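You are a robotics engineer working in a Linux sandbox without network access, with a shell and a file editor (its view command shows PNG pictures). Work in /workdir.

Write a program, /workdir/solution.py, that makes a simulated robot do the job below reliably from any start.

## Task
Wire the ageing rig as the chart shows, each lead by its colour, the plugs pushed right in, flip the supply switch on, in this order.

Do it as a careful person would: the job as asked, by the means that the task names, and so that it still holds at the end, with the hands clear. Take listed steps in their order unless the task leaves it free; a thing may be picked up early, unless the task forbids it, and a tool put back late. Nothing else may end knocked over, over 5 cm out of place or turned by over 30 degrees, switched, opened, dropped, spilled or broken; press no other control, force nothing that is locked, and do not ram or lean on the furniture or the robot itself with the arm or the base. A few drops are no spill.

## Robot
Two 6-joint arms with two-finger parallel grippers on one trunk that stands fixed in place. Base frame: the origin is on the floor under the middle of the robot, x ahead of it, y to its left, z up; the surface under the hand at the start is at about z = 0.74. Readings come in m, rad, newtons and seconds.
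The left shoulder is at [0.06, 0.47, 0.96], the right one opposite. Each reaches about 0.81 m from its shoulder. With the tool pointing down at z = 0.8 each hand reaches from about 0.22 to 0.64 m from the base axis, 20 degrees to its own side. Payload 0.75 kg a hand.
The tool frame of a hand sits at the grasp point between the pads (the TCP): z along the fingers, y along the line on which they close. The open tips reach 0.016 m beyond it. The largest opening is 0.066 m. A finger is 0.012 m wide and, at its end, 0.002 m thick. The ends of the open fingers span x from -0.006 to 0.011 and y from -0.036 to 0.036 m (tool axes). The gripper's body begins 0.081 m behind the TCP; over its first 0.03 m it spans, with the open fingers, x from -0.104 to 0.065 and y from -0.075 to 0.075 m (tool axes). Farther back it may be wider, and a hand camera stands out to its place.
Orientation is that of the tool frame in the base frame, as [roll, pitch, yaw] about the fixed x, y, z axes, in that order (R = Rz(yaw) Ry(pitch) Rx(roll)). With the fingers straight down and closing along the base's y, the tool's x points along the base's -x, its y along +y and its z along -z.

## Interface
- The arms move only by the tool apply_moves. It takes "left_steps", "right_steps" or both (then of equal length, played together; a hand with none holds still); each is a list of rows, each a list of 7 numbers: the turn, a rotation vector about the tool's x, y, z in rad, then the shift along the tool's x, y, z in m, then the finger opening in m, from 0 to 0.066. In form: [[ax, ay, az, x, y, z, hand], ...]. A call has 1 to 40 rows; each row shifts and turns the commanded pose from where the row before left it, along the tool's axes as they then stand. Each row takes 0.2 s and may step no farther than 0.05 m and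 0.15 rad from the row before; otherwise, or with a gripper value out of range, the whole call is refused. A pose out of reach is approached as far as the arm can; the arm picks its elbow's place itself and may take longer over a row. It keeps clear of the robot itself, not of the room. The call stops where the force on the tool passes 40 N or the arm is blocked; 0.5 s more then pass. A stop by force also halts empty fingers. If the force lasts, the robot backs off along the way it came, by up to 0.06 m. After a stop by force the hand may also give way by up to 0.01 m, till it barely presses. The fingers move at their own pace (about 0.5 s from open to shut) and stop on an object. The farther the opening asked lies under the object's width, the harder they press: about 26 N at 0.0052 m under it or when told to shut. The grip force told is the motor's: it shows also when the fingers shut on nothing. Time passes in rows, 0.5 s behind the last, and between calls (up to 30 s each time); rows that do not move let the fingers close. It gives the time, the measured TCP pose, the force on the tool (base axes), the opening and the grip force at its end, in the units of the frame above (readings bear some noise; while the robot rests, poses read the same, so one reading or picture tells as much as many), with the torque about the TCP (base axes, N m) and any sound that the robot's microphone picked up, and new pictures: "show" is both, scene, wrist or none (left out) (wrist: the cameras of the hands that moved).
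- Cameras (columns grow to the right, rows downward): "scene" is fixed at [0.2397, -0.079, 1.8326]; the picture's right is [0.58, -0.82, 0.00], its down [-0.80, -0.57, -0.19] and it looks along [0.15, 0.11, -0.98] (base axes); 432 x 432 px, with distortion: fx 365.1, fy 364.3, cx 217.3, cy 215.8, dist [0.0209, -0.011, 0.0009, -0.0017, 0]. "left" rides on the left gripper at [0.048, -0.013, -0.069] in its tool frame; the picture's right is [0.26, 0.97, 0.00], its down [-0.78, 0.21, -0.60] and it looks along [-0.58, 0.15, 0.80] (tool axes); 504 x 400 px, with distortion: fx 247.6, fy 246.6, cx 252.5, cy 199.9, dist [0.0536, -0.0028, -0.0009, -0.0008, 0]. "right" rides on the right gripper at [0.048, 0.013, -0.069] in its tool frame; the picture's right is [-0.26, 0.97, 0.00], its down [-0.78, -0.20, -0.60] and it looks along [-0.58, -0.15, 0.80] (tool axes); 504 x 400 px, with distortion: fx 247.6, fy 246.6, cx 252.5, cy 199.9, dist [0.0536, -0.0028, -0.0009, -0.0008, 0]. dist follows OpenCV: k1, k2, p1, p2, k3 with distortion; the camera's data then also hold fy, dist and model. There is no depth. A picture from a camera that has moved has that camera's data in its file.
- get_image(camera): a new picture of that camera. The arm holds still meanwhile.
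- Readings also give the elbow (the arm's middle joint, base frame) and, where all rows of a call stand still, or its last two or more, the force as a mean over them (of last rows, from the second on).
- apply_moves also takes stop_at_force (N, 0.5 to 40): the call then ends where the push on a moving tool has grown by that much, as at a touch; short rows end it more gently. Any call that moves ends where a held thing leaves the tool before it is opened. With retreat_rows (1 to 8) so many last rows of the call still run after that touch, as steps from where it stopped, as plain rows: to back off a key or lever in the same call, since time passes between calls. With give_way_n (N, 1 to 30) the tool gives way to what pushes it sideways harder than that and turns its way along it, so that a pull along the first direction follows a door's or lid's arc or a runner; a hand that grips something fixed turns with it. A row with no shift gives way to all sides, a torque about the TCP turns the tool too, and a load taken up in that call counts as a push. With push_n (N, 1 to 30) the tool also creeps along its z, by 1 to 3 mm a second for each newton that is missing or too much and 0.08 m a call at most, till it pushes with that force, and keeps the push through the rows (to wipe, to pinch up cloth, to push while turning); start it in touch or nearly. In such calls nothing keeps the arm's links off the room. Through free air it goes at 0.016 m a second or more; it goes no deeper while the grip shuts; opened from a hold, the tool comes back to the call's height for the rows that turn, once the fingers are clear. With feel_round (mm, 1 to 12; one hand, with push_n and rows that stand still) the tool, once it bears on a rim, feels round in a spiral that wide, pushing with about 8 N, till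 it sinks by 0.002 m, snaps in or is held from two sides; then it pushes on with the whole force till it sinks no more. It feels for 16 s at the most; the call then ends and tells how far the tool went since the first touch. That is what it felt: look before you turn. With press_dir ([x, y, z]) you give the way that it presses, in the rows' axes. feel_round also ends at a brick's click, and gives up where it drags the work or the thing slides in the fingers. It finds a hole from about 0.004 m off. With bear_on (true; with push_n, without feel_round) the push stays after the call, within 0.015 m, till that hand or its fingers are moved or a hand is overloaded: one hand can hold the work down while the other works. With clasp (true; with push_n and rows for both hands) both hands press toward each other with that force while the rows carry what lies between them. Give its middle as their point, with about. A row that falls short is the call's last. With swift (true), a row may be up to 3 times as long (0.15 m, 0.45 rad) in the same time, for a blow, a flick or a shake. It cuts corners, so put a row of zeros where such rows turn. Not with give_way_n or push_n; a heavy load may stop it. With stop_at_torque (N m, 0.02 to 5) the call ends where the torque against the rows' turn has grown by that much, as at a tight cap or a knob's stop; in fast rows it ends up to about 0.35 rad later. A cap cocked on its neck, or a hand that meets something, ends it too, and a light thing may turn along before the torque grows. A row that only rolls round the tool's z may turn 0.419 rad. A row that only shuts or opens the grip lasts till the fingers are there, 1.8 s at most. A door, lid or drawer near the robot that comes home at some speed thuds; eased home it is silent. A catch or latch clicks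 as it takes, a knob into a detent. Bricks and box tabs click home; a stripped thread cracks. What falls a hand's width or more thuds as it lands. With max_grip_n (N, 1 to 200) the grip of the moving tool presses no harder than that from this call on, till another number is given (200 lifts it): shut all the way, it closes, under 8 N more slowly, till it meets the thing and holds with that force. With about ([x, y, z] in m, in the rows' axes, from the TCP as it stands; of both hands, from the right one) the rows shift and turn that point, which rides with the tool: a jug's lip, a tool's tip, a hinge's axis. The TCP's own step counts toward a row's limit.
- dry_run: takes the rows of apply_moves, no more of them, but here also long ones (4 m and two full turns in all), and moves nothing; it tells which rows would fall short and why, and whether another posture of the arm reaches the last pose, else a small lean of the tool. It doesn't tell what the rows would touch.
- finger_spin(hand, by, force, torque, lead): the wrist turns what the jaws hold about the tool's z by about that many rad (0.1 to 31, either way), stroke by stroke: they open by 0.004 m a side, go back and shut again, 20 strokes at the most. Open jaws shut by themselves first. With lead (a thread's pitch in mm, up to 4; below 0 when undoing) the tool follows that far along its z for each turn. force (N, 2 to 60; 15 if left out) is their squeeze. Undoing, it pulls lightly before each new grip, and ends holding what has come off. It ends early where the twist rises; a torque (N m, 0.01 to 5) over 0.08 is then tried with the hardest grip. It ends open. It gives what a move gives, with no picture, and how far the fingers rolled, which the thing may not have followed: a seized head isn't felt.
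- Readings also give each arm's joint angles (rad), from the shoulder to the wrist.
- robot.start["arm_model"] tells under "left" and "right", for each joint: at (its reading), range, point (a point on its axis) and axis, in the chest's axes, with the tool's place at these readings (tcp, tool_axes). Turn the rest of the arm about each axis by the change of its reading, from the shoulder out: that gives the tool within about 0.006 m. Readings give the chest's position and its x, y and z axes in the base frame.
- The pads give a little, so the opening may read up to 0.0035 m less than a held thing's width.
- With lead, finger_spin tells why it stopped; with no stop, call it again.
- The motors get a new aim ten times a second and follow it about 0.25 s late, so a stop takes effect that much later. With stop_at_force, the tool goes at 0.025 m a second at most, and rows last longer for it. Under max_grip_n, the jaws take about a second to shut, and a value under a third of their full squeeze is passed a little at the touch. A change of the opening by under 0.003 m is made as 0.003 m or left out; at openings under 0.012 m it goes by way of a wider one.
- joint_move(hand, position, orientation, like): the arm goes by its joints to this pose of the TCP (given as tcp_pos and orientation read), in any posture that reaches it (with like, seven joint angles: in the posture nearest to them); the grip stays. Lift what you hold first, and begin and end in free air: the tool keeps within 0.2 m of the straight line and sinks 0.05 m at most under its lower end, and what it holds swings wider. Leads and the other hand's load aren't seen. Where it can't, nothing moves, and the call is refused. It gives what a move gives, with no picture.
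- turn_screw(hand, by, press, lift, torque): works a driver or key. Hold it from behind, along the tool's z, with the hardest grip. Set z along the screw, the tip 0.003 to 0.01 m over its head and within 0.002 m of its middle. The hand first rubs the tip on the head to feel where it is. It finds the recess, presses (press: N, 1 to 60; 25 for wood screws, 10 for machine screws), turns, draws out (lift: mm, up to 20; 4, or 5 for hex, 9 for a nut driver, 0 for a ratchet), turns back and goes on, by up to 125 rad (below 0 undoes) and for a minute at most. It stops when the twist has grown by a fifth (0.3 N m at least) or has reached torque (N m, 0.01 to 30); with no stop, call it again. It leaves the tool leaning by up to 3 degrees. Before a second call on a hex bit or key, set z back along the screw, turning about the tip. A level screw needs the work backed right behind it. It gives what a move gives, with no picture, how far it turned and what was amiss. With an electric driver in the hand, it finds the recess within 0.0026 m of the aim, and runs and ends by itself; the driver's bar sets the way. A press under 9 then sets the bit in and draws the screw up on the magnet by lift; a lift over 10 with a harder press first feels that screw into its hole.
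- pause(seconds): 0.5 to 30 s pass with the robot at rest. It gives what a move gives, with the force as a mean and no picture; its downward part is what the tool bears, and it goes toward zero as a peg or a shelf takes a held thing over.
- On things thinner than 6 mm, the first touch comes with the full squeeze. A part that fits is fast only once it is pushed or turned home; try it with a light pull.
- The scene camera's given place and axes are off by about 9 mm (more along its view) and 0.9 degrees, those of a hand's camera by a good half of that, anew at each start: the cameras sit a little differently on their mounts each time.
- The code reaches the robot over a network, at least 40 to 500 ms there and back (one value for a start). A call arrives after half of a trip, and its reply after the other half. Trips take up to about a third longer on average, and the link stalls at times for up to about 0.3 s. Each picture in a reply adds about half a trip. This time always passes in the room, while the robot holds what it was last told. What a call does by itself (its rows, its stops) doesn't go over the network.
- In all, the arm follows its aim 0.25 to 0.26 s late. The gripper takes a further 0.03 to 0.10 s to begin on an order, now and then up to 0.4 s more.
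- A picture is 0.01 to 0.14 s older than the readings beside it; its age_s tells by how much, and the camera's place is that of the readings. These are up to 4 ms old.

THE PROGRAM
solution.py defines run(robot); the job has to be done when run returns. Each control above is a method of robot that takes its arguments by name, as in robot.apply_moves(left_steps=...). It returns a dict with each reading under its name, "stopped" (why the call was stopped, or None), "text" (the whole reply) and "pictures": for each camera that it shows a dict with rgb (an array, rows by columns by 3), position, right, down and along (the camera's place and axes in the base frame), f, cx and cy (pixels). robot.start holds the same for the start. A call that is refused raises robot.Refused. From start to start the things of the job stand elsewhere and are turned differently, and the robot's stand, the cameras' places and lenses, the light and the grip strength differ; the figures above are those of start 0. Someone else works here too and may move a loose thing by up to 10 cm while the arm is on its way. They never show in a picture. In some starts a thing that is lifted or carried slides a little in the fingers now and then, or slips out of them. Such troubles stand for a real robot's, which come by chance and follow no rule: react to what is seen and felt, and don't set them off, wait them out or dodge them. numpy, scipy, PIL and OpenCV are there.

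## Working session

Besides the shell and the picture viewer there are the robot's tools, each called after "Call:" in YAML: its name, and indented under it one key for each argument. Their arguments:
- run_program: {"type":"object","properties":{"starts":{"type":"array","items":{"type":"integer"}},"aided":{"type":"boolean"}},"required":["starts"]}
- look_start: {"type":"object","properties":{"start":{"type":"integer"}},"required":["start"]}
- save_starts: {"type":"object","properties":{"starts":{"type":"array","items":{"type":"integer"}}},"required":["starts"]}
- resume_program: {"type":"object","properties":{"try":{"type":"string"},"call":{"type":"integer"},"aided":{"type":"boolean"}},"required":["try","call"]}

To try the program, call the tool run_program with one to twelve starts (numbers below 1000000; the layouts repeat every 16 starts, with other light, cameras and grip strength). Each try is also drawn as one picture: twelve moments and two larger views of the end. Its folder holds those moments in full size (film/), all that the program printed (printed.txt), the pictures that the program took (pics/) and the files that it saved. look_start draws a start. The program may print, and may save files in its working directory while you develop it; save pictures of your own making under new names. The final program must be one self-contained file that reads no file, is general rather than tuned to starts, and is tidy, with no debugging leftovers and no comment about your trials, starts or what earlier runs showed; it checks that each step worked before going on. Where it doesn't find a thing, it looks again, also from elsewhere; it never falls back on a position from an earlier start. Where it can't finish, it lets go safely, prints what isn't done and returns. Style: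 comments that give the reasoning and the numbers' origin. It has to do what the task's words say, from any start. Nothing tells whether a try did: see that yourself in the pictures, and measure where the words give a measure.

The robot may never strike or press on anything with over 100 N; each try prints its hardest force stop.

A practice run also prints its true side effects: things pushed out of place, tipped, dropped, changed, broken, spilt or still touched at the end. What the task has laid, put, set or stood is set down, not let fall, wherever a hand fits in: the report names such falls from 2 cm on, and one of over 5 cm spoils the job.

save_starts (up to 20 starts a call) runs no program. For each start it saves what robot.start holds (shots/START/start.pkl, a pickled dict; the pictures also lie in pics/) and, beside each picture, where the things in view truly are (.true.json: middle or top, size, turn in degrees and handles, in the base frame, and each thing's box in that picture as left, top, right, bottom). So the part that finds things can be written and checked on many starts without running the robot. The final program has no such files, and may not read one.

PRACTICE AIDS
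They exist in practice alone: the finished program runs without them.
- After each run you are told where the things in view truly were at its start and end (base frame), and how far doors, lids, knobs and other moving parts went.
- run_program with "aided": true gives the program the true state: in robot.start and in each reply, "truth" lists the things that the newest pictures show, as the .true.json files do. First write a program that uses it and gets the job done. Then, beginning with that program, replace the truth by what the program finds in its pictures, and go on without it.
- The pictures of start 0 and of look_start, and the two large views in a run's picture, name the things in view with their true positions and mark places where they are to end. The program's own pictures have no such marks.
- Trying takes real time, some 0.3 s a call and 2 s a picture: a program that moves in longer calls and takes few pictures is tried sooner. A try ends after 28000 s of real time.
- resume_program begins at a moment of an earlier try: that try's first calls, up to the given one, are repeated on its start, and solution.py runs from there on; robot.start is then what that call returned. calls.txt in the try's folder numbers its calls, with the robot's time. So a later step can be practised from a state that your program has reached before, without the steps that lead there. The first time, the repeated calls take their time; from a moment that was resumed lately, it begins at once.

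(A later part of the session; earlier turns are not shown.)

Call:
run_program:
  starts: [220,221,222,223,224,225,226,227,228,229,230,231]

```text
start 220: the program ran to its end; ended at 598 s after 356 calls; force stops 0; side effects: none; picture: runs/021_start220/film.png
truly, at the start (base frame, m): white lead middle [0.349, 0.22, 0.743]; white plug middle [0.458, 0.288, 0.746], turned -76.0 degrees; white plug middle [0.477, 0.211, 0.746], turned -76.0 degrees; red lead middle [0.345, -0.169, 0.743]; red plug middle [0.473, -0.171, 0.746], turned -109.0 degrees; red plug middle [0.447, -0.247, 0.746], turned -109.0 degrees; yellow lead middle [0.29, 0.063, 0.743]; yellow plug middle [0.412, 0.103, 0.746], turned -90.0 degrees; yellow plug middle [0.412, 0.023, 0.746], turned -90.0 degrees; blue lead middle [0.344, -0.021, 0.743]; blue plug middle [0.475, 0.013, 0.746], turned -105.0 degrees; blue plug middle [0.455, -0.064, 0.746], turned -105.0 degrees; green lead middle [0.299, -0.415, 0.743]; green plug middle [0.379, -0.315, 0.746], turned -57.0 degrees; green plug middle [0.423, -0.382, 0.746], turned -57.0 degrees; supply switch middle [0.574, 0.248, 0.818], slid to 0.0 (shut 0.0, open 0.016)
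truly, at the end (base frame, m): white lead middle [0.398, 0.176, 0.757]; white plug middle [0.517, 0.24, 0.776], turned -90.0 degrees; white plug middle [0.517, 0.105, 0.776], turned -91.0 degrees; red lead middle [0.421, -0.1, 0.756]; red plug middle [0.516, 0.05, 0.776], turned -85.0 degrees; red plug middle [0.517, -0.247, 0.776], turned -90.0 degrees; yellow lead middle [0.404, -0.091, 0.758]; yellow plug middle [0.516, 0.01, 0.776], turned -93.0 degrees; yellow plug middle [0.517, -0.191, 0.776], turned -90.0 degrees; blue lead middle [0.431, -0.203, 0.758]; blue plug middle [0.516, -0.033, 0.776], turned -89.0 degrees; blue plug middle [0.517, -0.359, 0.775], turned -90.0 degrees; green lead middle [0.407, -0.189, 0.757]; green plug middle [0.517, -0.075, 0.776], turned -89.0 degrees; green plug middle [0.517, -0.303, 0.776], turned -89.0 degrees; supply switch middle [0.574, 0.232, 0.818], slid to 0.016 (shut 0.0, open 0.016)
truly, parts that move: supply switch slides from 0 (shut) to 16 (open) mm: 0 at the start, 0 to 16 on the way, 16 at the end
All five leads are in as the chart shows, and the supply is on.

start 221: the program ran to its end; ended at 642 s after 394 calls; force stops 1, the hardest at 40 N; side effects: none; picture: runs/021_start221/film.png
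truly, at the start (base frame, m): white lead middle [0.331, 0.109, 0.743]; white plug middle [0.45, 0.155, 0.746], turned -87.0 degrees; white plug middle [0.455, 0.075, 0.746], turned -87.0 degrees; red lead middle [0.364, -0.221, 0.743]; red plug middle [0.485, -0.18, 0.746], turned -86.0 degrees; red plug middle [0.486, -0.259, 0.746], turned -90.0 degrees; yellow lead middle [0.293, 0.081, 0.744]; yellow plug middle [0.418, 0.109, 0.746], turned -93.0 degrees; yellow plug middle [0.411, 0.03, 0.746], turned -96.0 degrees; blue lead middle [0.345, -0.129, 0.743]; blue plug middle [0.452, -0.057, 0.746], turned -71.0 degrees; blue plug middle [0.474, -0.134, 0.746], turned -78.0 degrees; green lead middle [0.364, -0.416, 0.743]; green plug middle [0.465, -0.336, 0.746], turned -69.0 degrees; green plug middle [0.493, -0.411, 0.746], turned -69.0 degrees; supply switch middle [0.574, 0.248, 0.818], slid to 0.0 (shut 0.0, open 0.016)
truly, at the end (base frame, m): white lead middle [0.398, 0.17, 0.757]; white plug middle [0.517, 0.24, 0.776], turned -90.0 degrees; white plug middle [0.517, 0.105, 0.776], turned -90.0 degrees; red lead middle [0.421, -0.099, 0.756]; red plug middle [0.516, 0.05, 0.776], turned -87.0 degrees; red plug middle [0.517, -0.247, 0.775], turned -90.0 degrees; yellow lead middle [0.403, -0.094, 0.757]; yellow plug middle [0.517, 0.009, 0.775], turned -91.0 degrees; yellow plug middle [0.517, -0.191, 0.776], turned -90.0 degrees; blue lead middle [0.43, -0.194, 0.755]; blue plug middle [0.517, -0.033, 0.776], turned -89.0 degrees; blue plug middle [0.516, -0.359, 0.775], turned -91.0 degrees; green lead middle [0.407, -0.19, 0.757]; green plug middle [0.517, -0.075, 0.776], turned -89.0 degrees; green plug middle [0.517, -0.303, 0.775], turned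 -90.0 degrees; supply switch middle [0.574, 0.232, 0.818], slid to 0.016 (shut 0.0, open 0.016)
truly, parts that move: supply switch slides from 0 (shut) to 16 (open) mm: 0 at the start, 0 to 16 on the way, 16 at the end; brown kit box right front ear turns from 90 (shut) to 0 (open) degrees: -0 at the start, -0 to -0 on the way, -0 at the end; brown kit box right side turns from 90 (shut) to 0 (open) degrees: -0 at the start, -0 to -0 on the way, -0 at the end; brown kit box right back ear turns from 90 (shut) to 0 (open) degrees: 0 at the start, 0 to 0 on the way, 0 at the end; brown kit box right lid wing turns from 90 (shut) to 0 (open) degrees: 0 at the start, 0 to 0 on the way, 0 at the end; brown kit box wall top turns from 90 (shut) to 0 (open) degrees: -0 at the start, -0 to -0 on the way, -0 at the end
All five leads are in as the chart shows, and the supply is on.

start 222: the program ran to its end; ended at 661 s after 394 calls; force stops 0; side effects: none; picture: runs/021_start222/film.png
truly, at the start (base frame, m): white lead middle [0.338, 0.246, 0.743]; white plug middle [0.466, 0.235, 0.746], turned -113.0 degrees; white plug middle [0.435, 0.161, 0.746], turned -113.0 degrees; red lead middle [0.32, -0.239, 0.743]; red plug middle [0.416, -0.154, 0.746], turned -66.0 degrees; red plug middle [0.448, -0.227, 0.746], turned -66.0 degrees; yellow lead middle [0.348, 0.053, 0.743]; yellow plug middle [0.471, 0.089, 0.746], turned -92.0 degrees; yellow plug middle [0.468, 0.009, 0.746], turned -92.0 degrees; blue lead middle [0.268, 0.009, 0.744]; blue plug middle [0.384, 0.065, 0.746], turned -82.0 degrees; blue plug middle [0.395, -0.014, 0.746], turned -82.0 degrees; green lead middle [0.348, -0.414, 0.743]; green plug middle [0.455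, -0.342, 0.746], turned -74.0 degrees; green plug middle [0.477, -0.419, 0.746], turned -74.0 degrees; supply switch middle [0.574, 0.248, 0.818], slid to 0.0 (shut 0.0, open 0.016)
truly, at the end (base frame, m): white lead middle [0.397, 0.175, 0.756]; white plug middle [0.516, 0.24, 0.775], turned -90.0 degrees; white plug middle [0.517, 0.105, 0.776], turned -90.0 degrees; red lead middle [0.422, -0.1, 0.755]; red plug middle [0.516, 0.05, 0.776], turned -86.0 degrees; red plug middle [0.517, -0.247, 0.775], turned -90.0 degrees; yellow lead middle [0.403, -0.093, 0.757]; yellow plug middle [0.516, 0.009, 0.775], turned -91.0 degrees; yellow plug middle [0.517, -0.191, 0.776], turned -90.0 degrees; blue lead middle [0.43, -0.196, 0.757]; blue plug middle [0.517, -0.033, 0.775], turned -89.0 degrees; blue plug middle [0.516, -0.359, 0.775], turned -91.0 degrees; green lead middle [0.407, -0.188, 0.756]; green plug middle [0.517, -0.075, 0.776], turned -90.0 degrees; green plug middle [0.516, -0.303, 0.775], turned -90.0 degrees; supply switch middle [0.574, 0.232, 0.818], slid to 0.016 (shut 0.0, open 0.016)
truly, parts that move: supply switch slides from 0 (shut) to 16 (open) mm: 0 at the start, 0 to 16 on the way, 16 at the end
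All five leads are in as the chart shows, and the supply is on.

start 223: the program ran to its end; ended at 805 s after 465 calls; force stops 1, the hardest at 40 N; side effects: none; picture: runs/021_start223/film.png
truly, at the start (base frame, m): white lead middle [0.281, 0.242, 0.743]; white plug middle [0.409, 0.261, 0.746], turned -100.0 degrees; white plug middle [0.395, 0.182, 0.746], turned -100.0 degrees; red lead middle [0.357, -0.188, 0.744]; red plug middle [0.474, -0.148, 0.746], turned -86.0 degrees; red plug middle [0.484, -0.215, 0.746], turned -91.0 degrees; yellow lead middle [0.32, 0.007, 0.743]; yellow plug middle [0.414, 0.094, 0.746], turned -65.0 degrees; yellow plug middle [0.448, 0.021, 0.746], turned -65.0 degrees; blue lead middle [0.292, -0.109, 0.743]; blue plug middle [0.392, -0.028, 0.746], turned -70.0 degrees; blue plug middle [0.42, -0.103, 0.746], turned -70.0 degrees; green lead middle [0.335, -0.244, 0.743]; green plug middle [0.451, -0.184, 0.746], turned -80.0 degrees; green plug middle [0.461, -0.264, 0.746], turned -81.0 degrees; supply switch middle [0.574, 0.248, 0.818], slid to 0.0 (shut 0.0, open 0.016)
truly, at the end (base frame, m): white lead middle [0.398, 0.176, 0.756]; white plug middle [0.517, 0.24, 0.776], turned -90.0 degrees; white plug middle [0.517, 0.105, 0.776], turned -90.0 degrees; red lead middle [0.421, -0.101, 0.756]; red plug middle [0.516, 0.05, 0.776], turned -85.0 degrees; red plug middle [0.517, -0.247, 0.776], turned -91.0 degrees; yellow lead middle [0.403, -0.093, 0.757]; yellow plug middle [0.517, 0.009, 0.776], turned -90.0 degrees; yellow plug middle [0.517, -0.191, 0.776], turned -90.0 degrees; blue lead middle [0.431, -0.196, 0.759]; blue plug middle [0.517, -0.033, 0.776], turned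 -89.0 degrees; blue plug middle [0.517, -0.359, 0.776], turned -90.0 degrees; green lead middle [0.407, -0.189, 0.757]; green plug middle [0.517, -0.075, 0.776], turned -90.0 degrees; green plug middle [0.516, -0.303, 0.775], turned -90.0 degrees; supply switch middle [0.574, 0.232, 0.818], slid to 0.016 (shut 0.0, open 0.016)
truly, parts that move: supply switch slides from 0 (shut) to 16 (open) mm: 0 at the start, 0 to 16 on the way, 16 at the end; brown kit box right front ear turns from 90 (shut) to 0 (open) degrees: -0 at the start, -0 to -0 on the way, -0 at the end
green lead to 4: the fingers shut to 16.5 mm
All five leads are in as the chart shows, and the supply is on.

start 224: the program ran to its end; ended at 880 s after 456 calls; force stops 0; side effects: none; picture: runs/021_start224/film.png
truly, at the start (base frame, m): white lead middle [0.354, 0.272, 0.743]; white plug middle [0.468, 0.338, 0.746], turned -78.0 degrees; white plug middle [0.479, 0.26, 0.746], turned -77.0 degrees; red lead middle [0.335, -0.207, 0.743]; red plug middle [0.442, -0.137, 0.746], turned -75.0 degrees; red plug middle [0.463, -0.214, 0.746], turned -75.0 degrees; yellow lead middle [0.342, 0.197, 0.744]; yellow plug middle [0.466, 0.214, 0.746], turned -101.0 degrees; yellow plug middle [0.459, 0.143, 0.746], turned -99.0 degrees; blue lead middle [0.264, -0.003, 0.743]; blue plug middle [0.373, 0.065, 0.746], turned -76.0 degrees; blue plug middle [0.393, -0.012, 0.746], turned -76.0 degrees; green lead middle [0.329, -0.349, 0.743]; green plug middle [0.449, -0.303, 0.746], turned -87.0 degrees; green plug middle [0.453, -0.383, 0.746], turned -87.0 degrees; supply switch middle [0.574, 0.248, 0.818], slid to 0.0 (shut 0.0, open 0.016)
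truly, at the end (base frame, m): white lead middle [0.398, 0.173, 0.757]; white plug middle [0.517, 0.24, 0.776], turned -90.0 degrees; white plug middle [0.517, 0.105, 0.775], turned -90.0 degrees; red lead middle [0.421, -0.1, 0.756]; red plug middle [0.516, 0.05, 0.776], turned -86.0 degrees; red plug middle [0.517, -0.247, 0.776], turned -90.0 degrees; yellow lead middle [0.404, -0.091, 0.758]; yellow plug middle [0.516, 0.01, 0.776], turned -93.0 degrees; yellow plug middle [0.517, -0.191, 0.776], turned -90.0 degrees; blue lead middle [0.431, -0.197, 0.759]; blue plug middle [0.517, -0.033, 0.776], turned -89.0 degrees; blue plug middle [0.517, -0.359, 0.776], turned -90.0 degrees; green lead middle [0.407, -0.188, 0.757]; green plug middle [0.517, -0.075, 0.776], turned -90.0 degrees; green plug middle [0.517, -0.303, 0.775], turned -90.0 degrees; supply switch middle [0.574, 0.232, 0.818], slid to 0.016 (shut 0.0, open 0.016)
truly, parts that move: supply switch slides from 0 (shut) to 16 (open) mm: 0 at the start, 0 to 16 on the way, 16 at the end
All five leads are in as the chart shows, and the supply is on.

start 225: the program ran to its end; ended at 788 s after 434 calls; force stops 0; side effects: none; picture: runs/021_start225/film.png
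truly, at the start (base frame, m): white lead middle [0.312, 0.268, 0.743]; white plug middle [0.44, 0.281, 0.746], turned -102.0 degrees; white plug middle [0.422, 0.203, 0.746], turned -102.0 degrees; red lead middle [0.276, -0.213, 0.743]; red plug middle [0.398, -0.173, 0.746], turned -90.0 degrees; red plug middle [0.398, -0.253, 0.746], turned -90.0 degrees; yellow lead middle [0.343, 0.103, 0.743]; yellow plug middle [0.472, 0.097, 0.746], turned -111.0 degrees; yellow plug middle [0.443, 0.022, 0.746], turned -111.0 degrees; blue lead middle [0.27, -0.031, 0.743]; blue plug middle [0.399, -0.027, 0.746], turned -107.0 degrees; blue plug middle [0.376, -0.104, 0.746], turned -107.0 degrees; green lead middle [0.287, -0.35, 0.743]; green plug middle [0.404, -0.297, 0.746], turned -84.0 degrees; green plug middle [0.413, -0.376, 0.746], turned -84.0 degrees; supply switch middle [0.574, 0.248, 0.818], slid to 0.0 (shut 0.0, open 0.016)
truly, at the end (base frame, m): white lead middle [0.398, 0.176, 0.757]; white plug middle [0.517, 0.24, 0.776], turned -90.0 degrees; white plug middle [0.517, 0.105, 0.776], turned -90.0 degrees; red lead middle [0.421, -0.1, 0.757]; red plug middle [0.516, 0.05, 0.776], turned -87.0 degrees; red plug middle [0.516, -0.247, 0.776], turned -89.0 degrees; yellow lead middle [0.403, -0.093, 0.758]; yellow plug middle [0.517, 0.009, 0.776], turned -91.0 degrees; yellow plug middle [0.517, -0.191, 0.776], turned -90.0 degrees; blue lead middle [0.431, -0.196, 0.76]; blue plug middle [0.516, -0.033, 0.776], turned -89.0 degrees; blue plug middle [0.517, -0.359, 0.776], turned -90.0 degrees; green lead middle [0.407, -0.188, 0.757]; green plug middle [0.517, -0.075, 0.776], turned -90.0 degrees; green plug middle [0.517, -0.303, 0.776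], turned -89.0 degrees; supply switch middle [0.574, 0.232, 0.818], slid to 0.016 (shut 0.0, open 0.016)
truly, parts that move: supply switch slides from 0 (shut) to 16 (open) mm: 0 at the start, 0 to 16 on the way, 16 at the end; brown kit box right front ear turns from 90 (shut) to 0 (open) degrees: -0 at the start, -0 to -0 on the way, -0 at the end; brown kit box right side turns from 90 (shut) to 0 (open) degrees: -0 at the start, -0 to -0 on the way, -0 at the end; brown kit box right back ear turns from 90 (shut) to 0 (open) degrees: 0 at the start, 0 to 0 on the way, 0 at the end
red lead to B: the plug doesn't sit right in the fingers
All five leads are in as the chart shows, and the supply is on.

start 226: the program ran to its end; ended at 888 s after 447 calls; force stops 0; side effects: none; picture: runs/021_start226/film.png
truly, at the start (base frame, m): white lead middle [0.349, 0.276, 0.743]; white plug middle [0.464, 0.333, 0.746], turned -82.0 degrees; white plug middle [0.475, 0.253, 0.746], turned -82.0 degrees; red lead middle [0.39, -0.162, 0.743]; red plug middle [0.485, -0.067, 0.746], turned -88.0 degrees; red plug middle [0.488, -0.147, 0.746], turned -88.0 degrees; yellow lead middle [0.331, 0.149, 0.743]; yellow plug middle [0.457, 0.126, 0.746], turned -118.0 degrees; yellow plug middle [0.419, 0.056, 0.746], turned -118.0 degrees; blue lead middle [0.265, -0.093, 0.743]; blue plug middle [0.359, -0.004, 0.746], turned -65.0 degrees; blue plug middle [0.393, -0.076, 0.746], turned -65.0 degrees; green lead middle [0.288, -0.22, 0.743]; green plug middle [0.414, -0.197, 0.747], turned -98.0 degrees; green plug middle [0.403, -0.276, 0.746], turned -98.0 degrees; supply switch middle [0.574, 0.248, 0.818], slid to 0.0 (shut 0.0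, open 0.016)
truly, at the end (base frame, m): white lead middle [0.398, 0.17, 0.757]; white plug middle [0.517, 0.24, 0.776], turned -90.0 degrees; white plug middle [0.517, 0.105, 0.776], turned -90.0 degrees; red lead middle [0.428, -0.115, 0.755]; red plug middle [0.516, 0.05, 0.776], turned -87.0 degrees; red plug middle [0.517, -0.247, 0.775], turned -90.0 degrees; yellow lead middle [0.403, -0.093, 0.757]; yellow plug middle [0.517, 0.009, 0.775], turned -90.0 degrees; yellow plug middle [0.517, -0.191, 0.776], turned -90.0 degrees; blue lead middle [0.431, -0.194, 0.758]; blue plug middle [0.517, -0.033, 0.776], turned -91.0 degrees; blue plug middle [0.517, -0.359, 0.776], turned -90.0 degrees; green lead middle [0.407, -0.191, 0.757]; green plug middle [0.517, -0.075, 0.776], turned -90.0 degrees; green plug middle [0.516, -0.303, 0.775], turned -90.0 degrees; supply switch middle [0.574, 0.232, 0.818], slid to 0.016 (shut 0.0, open 0.016)
truly, parts that move: supply switch slides from 0 (shut) to 16 (open) mm: 0 at the start, 0 to 16 on the way, 16 at the end; brown kit box right front ear turns from 90 (shut) to 0 (open) degrees: -0 at the start, -0 to -0 on the way, -0 at the end
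All five leads are in as the chart shows, and the supply is on.

start 227: the program ran to its end; ended at 758 s after 446 calls; force stops 0; side effects: none; picture: runs/021_start227/film.png
truly, at the start (base frame, m): white lead middle [0.291, 0.227, 0.743]; white plug middle [0.406, 0.28, 0.746], turned -81.0 degrees; white plug middle [0.418, 0.202, 0.746], turned -84.0 degrees; red lead middle [0.353, -0.087, 0.743]; red plug middle [0.478, -0.057, 0.746], turned -95.0 degrees; red plug middle [0.472, -0.137, 0.746], turned -95.0 degrees; yellow lead middle [0.317, 0.137, 0.744]; yellow plug middle [0.445, 0.146, 0.746], turned -101.0 degrees; yellow plug middle [0.427, 0.07, 0.746], turned -105.0 degrees; blue lead middle [0.301, -0.03, 0.744]; blue plug middle [0.432, -0.021, 0.746], turned -103.0 degrees; blue plug middle [0.408, -0.098, 0.746], turned -103.0 degrees; green lead middle [0.289, -0.347, 0.743]; green plug middle [0.39, -0.268, 0.746], turned -70.0 degrees; green plug middle [0.417, -0.343, 0.746], turned -70.0 degrees; supply switch middle [0.574, 0.248, 0.818], slid to 0.0 (shut 0.0, open 0.016)
truly, at the end (base frame, m): white lead middle [0.398, 0.178, 0.756]; white plug middle [0.517, 0.24, 0.776], turned -90.0 degrees; white plug middle [0.517, 0.105, 0.775], turned -90.0 degrees; red lead middle [0.422, -0.098, 0.757]; red plug middle [0.517, 0.051, 0.776], turned -90.0 degrees; red plug middle [0.517, -0.247, 0.776], turned -90.0 degrees; yellow lead middle [0.404, -0.093, 0.758]; yellow plug middle [0.517, 0.009, 0.776], turned -91.0 degrees; yellow plug middle [0.517, -0.191, 0.776], turned -90.0 degrees; blue lead middle [0.431, -0.196, 0.757]; blue plug middle [0.517, -0.033, 0.776], turned -89.0 degrees;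 blue plug middle [0.517, -0.359, 0.776], turned -90.0 degrees; green lead middle [0.407, -0.188, 0.757]; green plug middle [0.517, -0.075, 0.776], turned -90.0 degrees; green plug middle [0.517, -0.303, 0.776], turned -90.0 degrees; supply switch middle [0.574, 0.232, 0.818], slid to 0.016 (shut 0.0, open 0.016)
truly, parts that move: supply switch slides from 0 (shut) to 16 (open) mm: 0 at the start, 0 to 16 on the way, 16 at the end; brown kit box right front ear turns from 90 (shut) to 0 (open) degrees: -0 at the start, -0 to -0 on the way, -0 at the end; brown kit box right back ear turns from 90 (shut) to 0 (open) degrees: 0 at the start, 0 to 0 on the way, 0 at the end
All five leads are in as the chart shows, and the supply is on.

start 228: the program ran to its end; ended at 801 s after 407 calls; force stops 1, the hardest at 40 N; side effects: none; picture: runs/021_start228/film.png
truly, at the start (base frame, m): white lead middle [0.303, 0.245, 0.743]; white plug middle [0.429, 0.271, 0.746], turned -96.0 degrees; white plug middle [0.42, 0.191, 0.746], turned -96.0 degrees; red lead middle [0.311, -0.224, 0.743]; red plug middle [0.413, -0.146, 0.746], turned -71.0 degrees; red plug middle [0.439, -0.222, 0.746], turned -71.0 degrees; yellow lead middle [0.334, 0.065, 0.743]; yellow plug middle [0.45, 0.094, 0.746], turned -85.0 degrees; yellow plug middle [0.457, 0.014, 0.746], turned -85.0 degrees; blue lead middle [0.297, -0.078, 0.743]; blue plug middle [0.393, 0.008, 0.747], turned -66.0 degrees; blue plug middle [0.425, -0.065, 0.746], turned -66.0 degrees; green lead middle [0.286, -0.323, 0.743]; green plug middle [0.409, -0.286, 0.746], turned -92.0 degrees; green plug middle [0.407, -0.366, 0.746], turned -92.0 degrees; supply switch middle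 [0.574, 0.248, 0.818], slid to 0.0 (shut 0.0, open 0.016)
truly, at the end (base frame, m): white lead middle [0.398, 0.176, 0.756]; white plug middle [0.517, 0.24, 0.776], turned -91.0 degrees; white plug middle [0.517, 0.105, 0.775], turned -90.0 degrees; red lead middle [0.421, -0.1, 0.755]; red plug middle [0.516, 0.05, 0.776], turned -86.0 degrees; red plug middle [0.516, -0.247, 0.775], turned -90.0 degrees; yellow lead middle [0.404, -0.082, 0.757]; yellow plug middle [0.516, 0.009, 0.775], turned -91.0 degrees; yellow plug middle [0.517, -0.191, 0.775], turned -90.0 degrees; blue lead middle [0.43, -0.197, 0.758]; blue plug middle [0.517, -0.034, 0.776], turned -88.0 degrees; blue plug middle [0.517, -0.359, 0.776], turned -90.0 degrees; green lead middle [0.407, -0.188, 0.757]; green plug middle [0.517, -0.075, 0.776], turned -90.0 degrees; green plug middle [0.517, -0.303, 0.776], turned -90.0 degrees; supply switch middle [0.574, 0.232, 0.818], slid to 0.016 (shut 0.0, open 0.016)
truly, parts that move: supply switch slides from 0 (shut) to 16 (open) mm: 0 at the start, 0 to 16 on the way, 16 at the end; brown kit box right front ear turns from 90 (shut) to 0 (open) degrees: -0 at the start, -0 to -0 on the way, -0 at the end; brown kit box right side turns from 90 (shut) to 0 (open) degrees: -0 at the start, -0 to -0 on the way, -0 at the end; brown kit box right back ear turns from 90 (shut) to 0 (open) degrees: 0 at the start, 0 to 0 on the way, 0 at the end
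All five leads are in as the chart shows, and the supply is on.

start 229: the program ran to its end; ended at 733 s after 404 calls; force stops 0; side effects: none; picture: runs/021_start229/film.png
truly, at the start (base frame, m): white lead middle [0.343, 0.324, 0.743]; white plug middle [0.467, 0.289, 0.746], turned -124.0 degrees; white plug middle [0.422, 0.223, 0.746], turned -124.0 degrees; red lead middle [0.344, -0.242, 0.743]; red plug middle [0.436, -0.152, 0.746], turned -64.0 degrees; red plug middle [0.471, -0.223, 0.746], turned -64.0 degrees; yellow lead middle [0.34, 0.088, 0.743]; yellow plug middle [0.467, 0.106, 0.746], turned -100.0 degrees; yellow plug middle [0.453, 0.027, 0.746], turned -100.0 degrees; blue lead middle [0.344, -0.07, 0.743]; blue plug middle [0.462, -0.018, 0.746], turned -84.0 degrees; blue plug middle [0.47, -0.097, 0.746], turned -84.0 degrees; green lead middle [0.31, -0.364, 0.743]; green plug middle [0.411, -0.284, 0.746], turned -70.0 degrees; green plug middle [0.438, -0.359, 0.746], turned -70.0 degrees; supply switch middle [0.574, 0.248, 0.818], slid to 0.0 (shut 0.0, open 0.016)
truly, at the end (base frame, m): white lead middle [0.398, 0.17, 0.757]; white plug middle [0.517, 0.24, 0.776], turned -90.0 degrees; white plug middle [0.516, 0.105, 0.776], turned -90.0 degrees; red lead middle [0.422, -0.1, 0.756]; red plug middle [0.517, 0.05, 0.776], turned -88.0 degrees; red plug middle [0.517, -0.247, 0.776], turned -90.0 degrees; yellow lead middle [0.403, -0.093, 0.757]; yellow plug middle [0.517, 0.009, 0.776], turned -91.0 degrees; yellow plug middle [0.517, -0.191, 0.775], turned -90.0 degrees; blue lead middle [0.43, -0.197, 0.758]; blue plug middle [0.516, -0.034, 0.776], turned -87.0 degrees; blue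 plug middle [0.517, -0.359, 0.776], turned -90.0 degrees; green lead middle [0.407, -0.188, 0.757]; green plug middle [0.517, -0.075, 0.776], turned -89.0 degrees; green plug middle [0.517, -0.303, 0.776], turned -90.0 degrees; supply switch middle [0.574, 0.232, 0.818], slid to 0.016 (shut 0.0, open 0.016)
truly, parts that move: supply switch slides from 0 (shut) to 16 (open) mm: 0 at the start, 0 to 16 on the way, 16 at the end; brown kit box right back ear turns from 90 (shut) to 0 (open) degrees: 0 at the start, 0 to 0 on the way, 0 at the end; brown kit box right front ear turns from 90 (shut) to 0 (open) degrees: -0 at the start, -0 to -0 on the way, -0 at the end; brown kit box right side turns from 90 (shut) to 0 (open) degrees: -0 at the start, -0 to -0 on the way, -0 at the end; brown kit box right lid wing turns from 90 (shut) to 0 (open) degrees: 0 at the start, 0 to 0 on the way, 0 at the end
All five leads are in as the chart shows, and the supply is on.

start 230: the program ran to its end; ended at 804 s after 433 calls; force stops 0; side effects: none; picture: runs/021_start230/film.png
truly, at the start (base frame, m): white lead middle [0.358, 0.306, 0.743]; white plug middle [0.487, 0.314, 0.746], turned -105.0 degrees; white plug middle [0.466, 0.236, 0.746], turned -105.0 degrees; red lead middle [0.267, -0.182, 0.744]; red plug middle [0.396, -0.177, 0.747], turned -105.0 degrees; red plug middle [0.373, -0.254, 0.747], turned -105.0 degrees; yellow lead middle [0.288, 0.047, 0.743]; yellow plug middle [0.404, 0.1, 0.746], turned -84.0 degrees; yellow plug middle [0.413, 0.02, 0.746], turned -84.0 degrees; blue lead middle [0.316, -0.123, 0.744]; blue plug middle [0.414, -0.04, 0.746], turned -68.0 degrees; blue plug middle [0.445, -0.114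, 0.746], turned -68.0 degrees; green lead middle [0.361, -0.279, 0.743]; green plug middle [0.484, -0.242, 0.746], turned -91.0 degrees; green plug middle [0.482, -0.322, 0.746], turned -91.0 degrees; supply switch middle [0.574, 0.248, 0.818], slid to 0.0 (shut 0.0, open 0.016)
truly, at the end (base frame, m): white lead middle [0.398, 0.169, 0.758]; white plug middle [0.517, 0.24, 0.775], turned -90.0 degrees; red lead middle [0.42, -0.1, 0.759]; red plug middle [0.517, -0.247, 0.776], turned -91.0 degrees; yellow lead middle [0.404, -0.093, 0.758]; yellow plug middle [0.517, -0.191, 0.776], turned -90.0 degrees; blue lead middle [0.431, -0.195, 0.757]; blue plug middle [0.517, -0.359, 0.776], turned -90.0 degrees; green lead middle [0.408, -0.182, 0.756]; green plug middle [0.517, -0.075, 0.776], turned -90.0 degrees; green plug middle [0.517, -0.303, 0.776], turned -90.0 degrees; supply switch middle [0.574, 0.232, 0.818], slid to 0.016 (shut 0.0, open 0.016); puck light middle [0.405, 0.435, 0.748], turned -90.0 degrees; brown kit box right side middle [0.403, 0.569, 0.741], turned to -0.0 degrees (shut 90.0, open 0.0); brown kit box right back ear middle [0.489, 0.569, 0.741], turned to 0.0 degrees (shut 90.0, open 0.0); brown kit box right lid wing middle [0.572, 0.58, 0.741], turned to 0.0 degrees (shut 90.0, open 0.0)
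truly, parts that move: supply switch slides from 0 (shut) to 16 (open) mm: 0 at the start, 0 to 16 on the way, 16 at the end; brown kit box right side turns from 90 (shut) to 0 (open) degrees: -0 at the start, -0 to -0 on the way, -0 at the end; brown kit box right back ear turns from 90 (shut) to 0 (open) degrees: 0 at the start, 0 to 0 on the way, 0 at the end; brown kit box right lid wing turns from 90 (shut) to 0 (open) degrees: 0 at the start, 0 to 0 on the way, 0 at the end
All five leads are in as the chart shows, and the supply is on.

start 231: the program ran to its end; ended at 754 s after 415 calls; force stops 1, the hardest at 40 N; side effects: none; picture: runs/021_start231/film.png
truly, at the start (base frame, m): white lead middle [0.31, 0.088, 0.743]; white plug middle [0.42, 0.158, 0.747], turned -72.0 degrees; white plug middle [0.437, 0.074, 0.746], turned -80.0 degrees; red lead middle [0.265, -0.211, 0.743]; red plug middle [0.367, -0.134, 0.746], turned -71.0 degrees; red plug middle [0.393, -0.209, 0.746], turned -71.0 degrees; yellow lead middle [0.343, 0.087, 0.745]; yellow plug middle [0.472, 0.114, 0.746], turned -99.0 degrees; yellow plug middle [0.456, 0.031, 0.746], turned -92.0 degrees; blue lead middle [0.343, -0.037, 0.743]; blue plug middle [0.471, -0.051, 0.746], turned -114.0 degrees; blue plug middle [0.437, -0.124, 0.746], turned -114.0 degrees; green lead middle [0.345, -0.278, 0.743]; green plug middle [0.481, -0.262, 0.746], turned -118.0 degrees; green plug middle [0.443, -0.332, 0.746], turned -118.0 degrees; supply switch middle [0.574, 0.248, 0.818], slid to 0.0 (shut 0.0, open 0.016)
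truly, at the end (base frame, m): white lead middle [0.398, 0.17, 0.757]; white plug middle [0.517, 0.24, 0.776], turned -90.0 degrees; white plug middle [0.517, 0.105, 0.776], turned -90.0 degrees; red lead middle [0.421, -0.1, 0.757]; red plug middle [0.516, 0.05, 0.776], turned -85.0 degrees; red plug middle [0.517, -0.247, 0.776], turned -90.0 degrees; yellow lead middle [0.404, -0.092, 0.758]; yellow plug middle [0.517, 0.009, 0.777], turned -89.0 degrees; yellow plug middle [0.517, -0.191, 0.776], turned -90.0 degrees; blue lead middle [0.43, -0.196, 0.76]; blue plug middle [0.517, -0.033, 0.776], turned -89.0 degrees; blue plug middle [0.516, -0.359, 0.777], turned -91.0 degrees; green lead middle [0.409, -0.204, 0.759]; green plug middle [0.516, -0.075, 0.777], turned -89.0 degrees; green plug middle [0.516, -0.303, 0.777], turned -90.0 degrees; supply switch middle [0.574, 0.232, 0.818], slid to 0.016 (shut 0.0, open 0.016)
truly, parts that move: supply switch slides from 0 (shut) to 16 (open) mm: 0 at the start, 0 to 16 on the way, 16 at the end; brown kit box right front ear turns from 90 (shut) to 0 (open) degrees: -0 at the start, -0 to -0 on the way, -0 at the end; brown kit box right side turns from 90 (shut) to 0 (open) degrees: -0 at the start, -0 to -0 on the way, -0 at the end; brown kit box right back ear turns from 90 (shut) to 0 (open) degrees: 0 at the start, 0 to 0 on the way, 0 at the end
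All five leads are in as the chart shows, and the supply is on.
```

View /workdir/runs/021_start230/film.png

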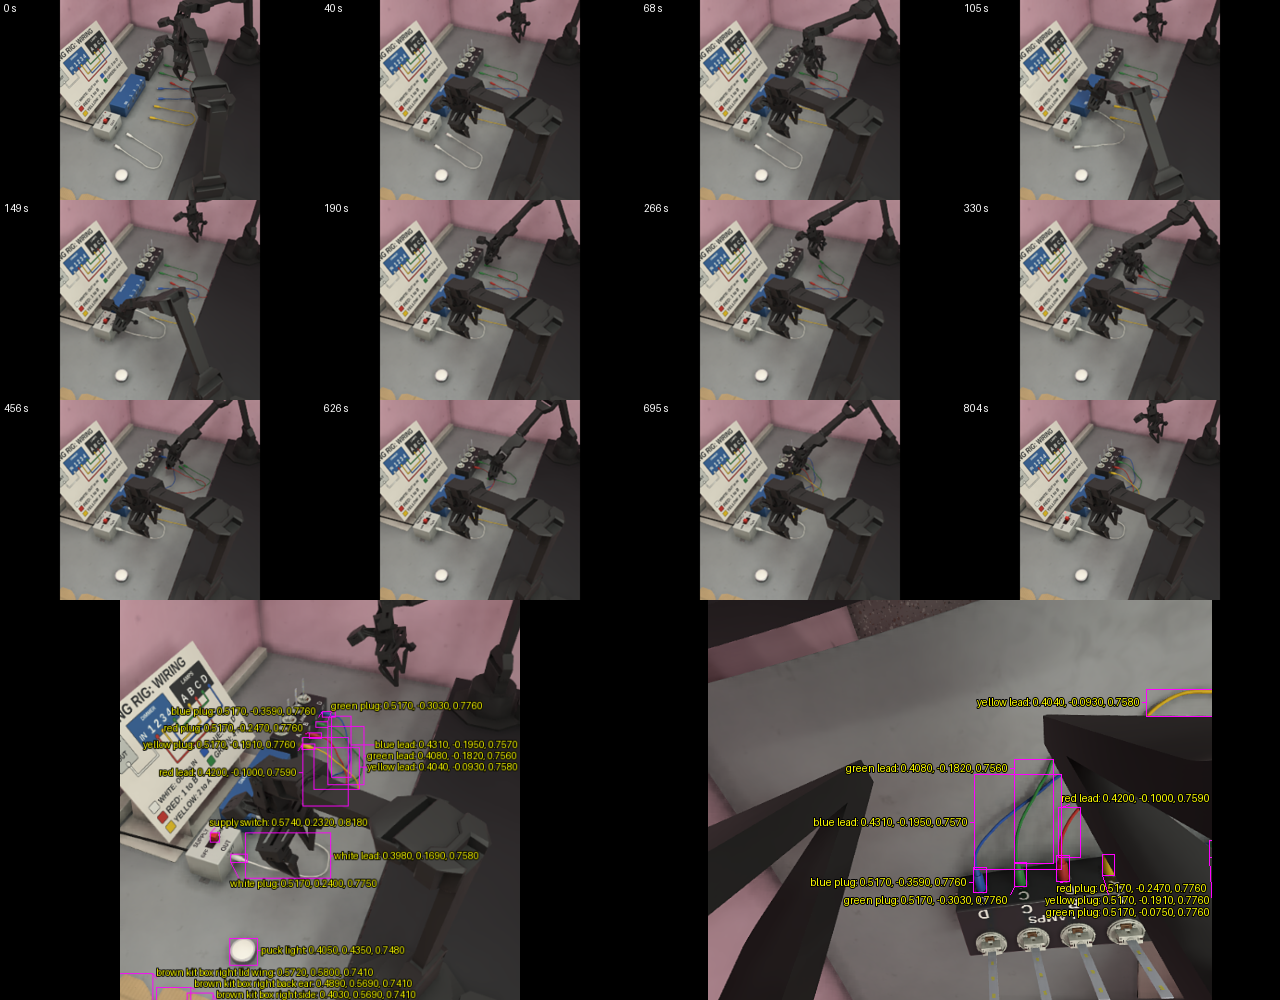

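```bash
cd /workdir && cmp solution.py final_020.py && echo same; ls runs/021_start230 runs/021_start230/film; ls runs/021_start230/pics | tail -20; tail -25 runs/021_start230/calls.txt | cut -c1-220; echo; tail -6 runs/021_start229/calls.txt | cut -c1-220
```

```text
same
runs/021_start230:
calls.txt
film
film.png
pics
printed.txt
solution.py

runs/021_start230/film:
00_0s.png
01_40s.png
02_68s.png
03_105s.png
04_149s.png
05_190s.png
06_266s.png
07_330s.png
08_456s.png
09_626s.png
10_695s.png
11_804s.png
458_left.json
458_left.png
459_left.json
459_left.png
461_right.json
461_right.png
462_right.json
462_right.png
463_right.json
463_right.png
465_right.json
465_right.png
466_right.json
466_right.png
467_right.json
467_right.png
469_left.json
469_left.png
484_left.json
484_left.png
409 764.3 s apply_moves
410 767.6 s apply_moves
411 769.6 s apply_moves
412 771.8 s apply_moves
413 773.7 s apply_moves
414 775.7 s apply_moves
415 777.6 s apply_moves
416 780.2 s apply_moves
417 783.0 s apply_moves
418 784.2 s apply_moves
419 785.3 s apply_moves
420 786.4 s apply_moves
421 787.2 s apply_moves
422 788.4 s apply_moves
423 789.7 s apply_moves
424 791.0 s apply_moves
425 792.3 s apply_moves
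426 793.6 s apply_moves
427 794.9 s apply_moves
428 796.2 s apply_moves
429 797.5 s apply_moves
430 798.9 s apply_moves
431 799.8 s apply_moves
432 801.5 s apply_moves
433 804.0 s apply_moves

399 725.0 s apply_moves
400 726.4 s apply_moves
401 727.7 s apply_moves
402 728.6 s apply_moves
403 730.3 s apply_moves
404 732.8 s apply_moves
```

```bash
cd /workdir && python3 -c "
from PIL import Image, ImageDraw
import glob
fs=['458_left','459_left','461_right','462_right','463_right','469_left']
W=Image.new('RGB',(504*3,800))
for i,f in enumerate(fs):
    im=Image.open(f'runs/021_start230/pics/{f}.png').convert('RGB')
    ImageDraw.Draw(im).text((5,5),f,fill=(255,255,0))
    W.paste(im,(504*(i%3),400*(i//3)))
W.save('v/end230.png')
"
```

```text
(no output)
```

View /workdir/v/end230.png

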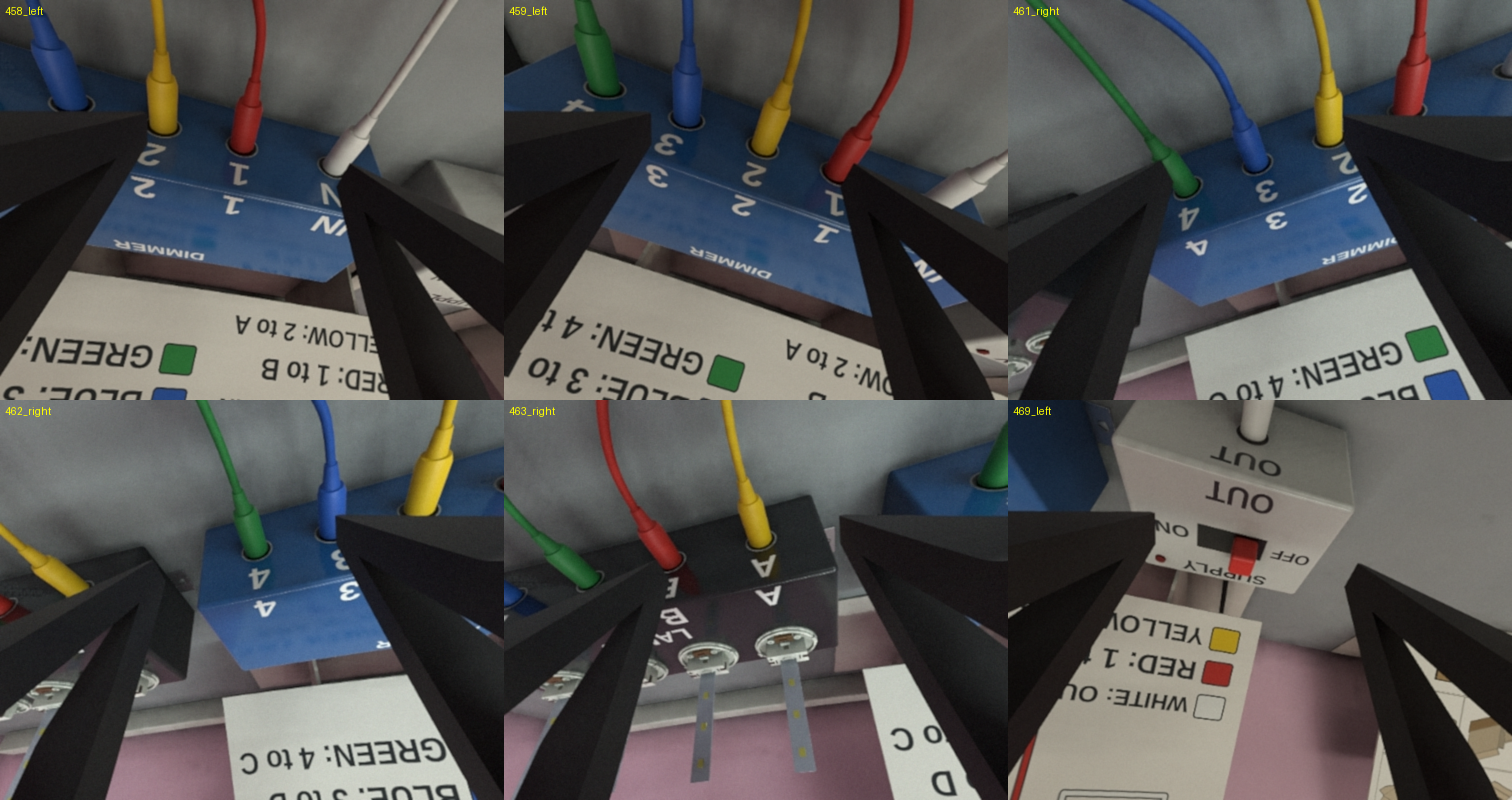

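```bash
cd /workdir && python3 -m py_compile solution.py && echo compiles; grep -nE "open\(|pickle|imwrite|np\.(load|save)|truth|time\.sleep" solution.py; echo "--- trial words"; grep -niE "\b(trial|earlier run|practice|debug|start [0-9]+|layout)" solution.py; echo "--- prints"; grep -n "print(" solution.py; echo "--- same file in all 24"; for d in runs/020_start* runs/021_start*; do cmp -s $d/solution.py solution.py || echo DIFF $d; done; ls -d runs/020_start* runs/021_start* | wc -l; echo "--- incidents"; grep -v "^All five" runs/020_start*/printed.txt runs/021_start*/printed.txt
```

```text
compiles
--- trial words
--- prints
1249:                print(f"supply switch: {mishap}")
1549:            print(f"{self.chart[socket]} lead to {socket}: {mishap}")
1601:        print("All five leads are in as the chart shows, and the supply is on.")
1604:        print(f"Not finished: {reason}. Sockets not wired: {missing}. The supply is not switched on.")
--- same file in all 24
24
--- incidents
runs/020_start209/printed.txt:blue lead to D: the plug isn't in socket D
runs/020_start210/printed.txt:green lead to 4: the plug isn't where it was seen
runs/020_start214/printed.txt:green lead to 4: the fingers shut to 0.0 mm
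runs/020_start214/printed.txt:green lead to 4: the fingers shut to 0.0 mm
runs/020_start214/printed.txt:green lead to 4: no part of the cable lies free
runs/020_start214/printed.txt:green lead to 4: the fingers shut to 0.0 mm
runs/020_start214/printed.txt:green lead to 4: no part of the cable lies free
runs/020_start214/printed.txt:green lead to 4: the fingers shut to 0.0 mm
runs/020_start218/printed.txt:yellow lead to 2: a move fell short (out of reach)
runs/021_start223/printed.txt:green lead to 4: the fingers shut to 16.5 mm
runs/021_start225/printed.txt:red lead to B: the plug doesn't sit right in the fingers
```

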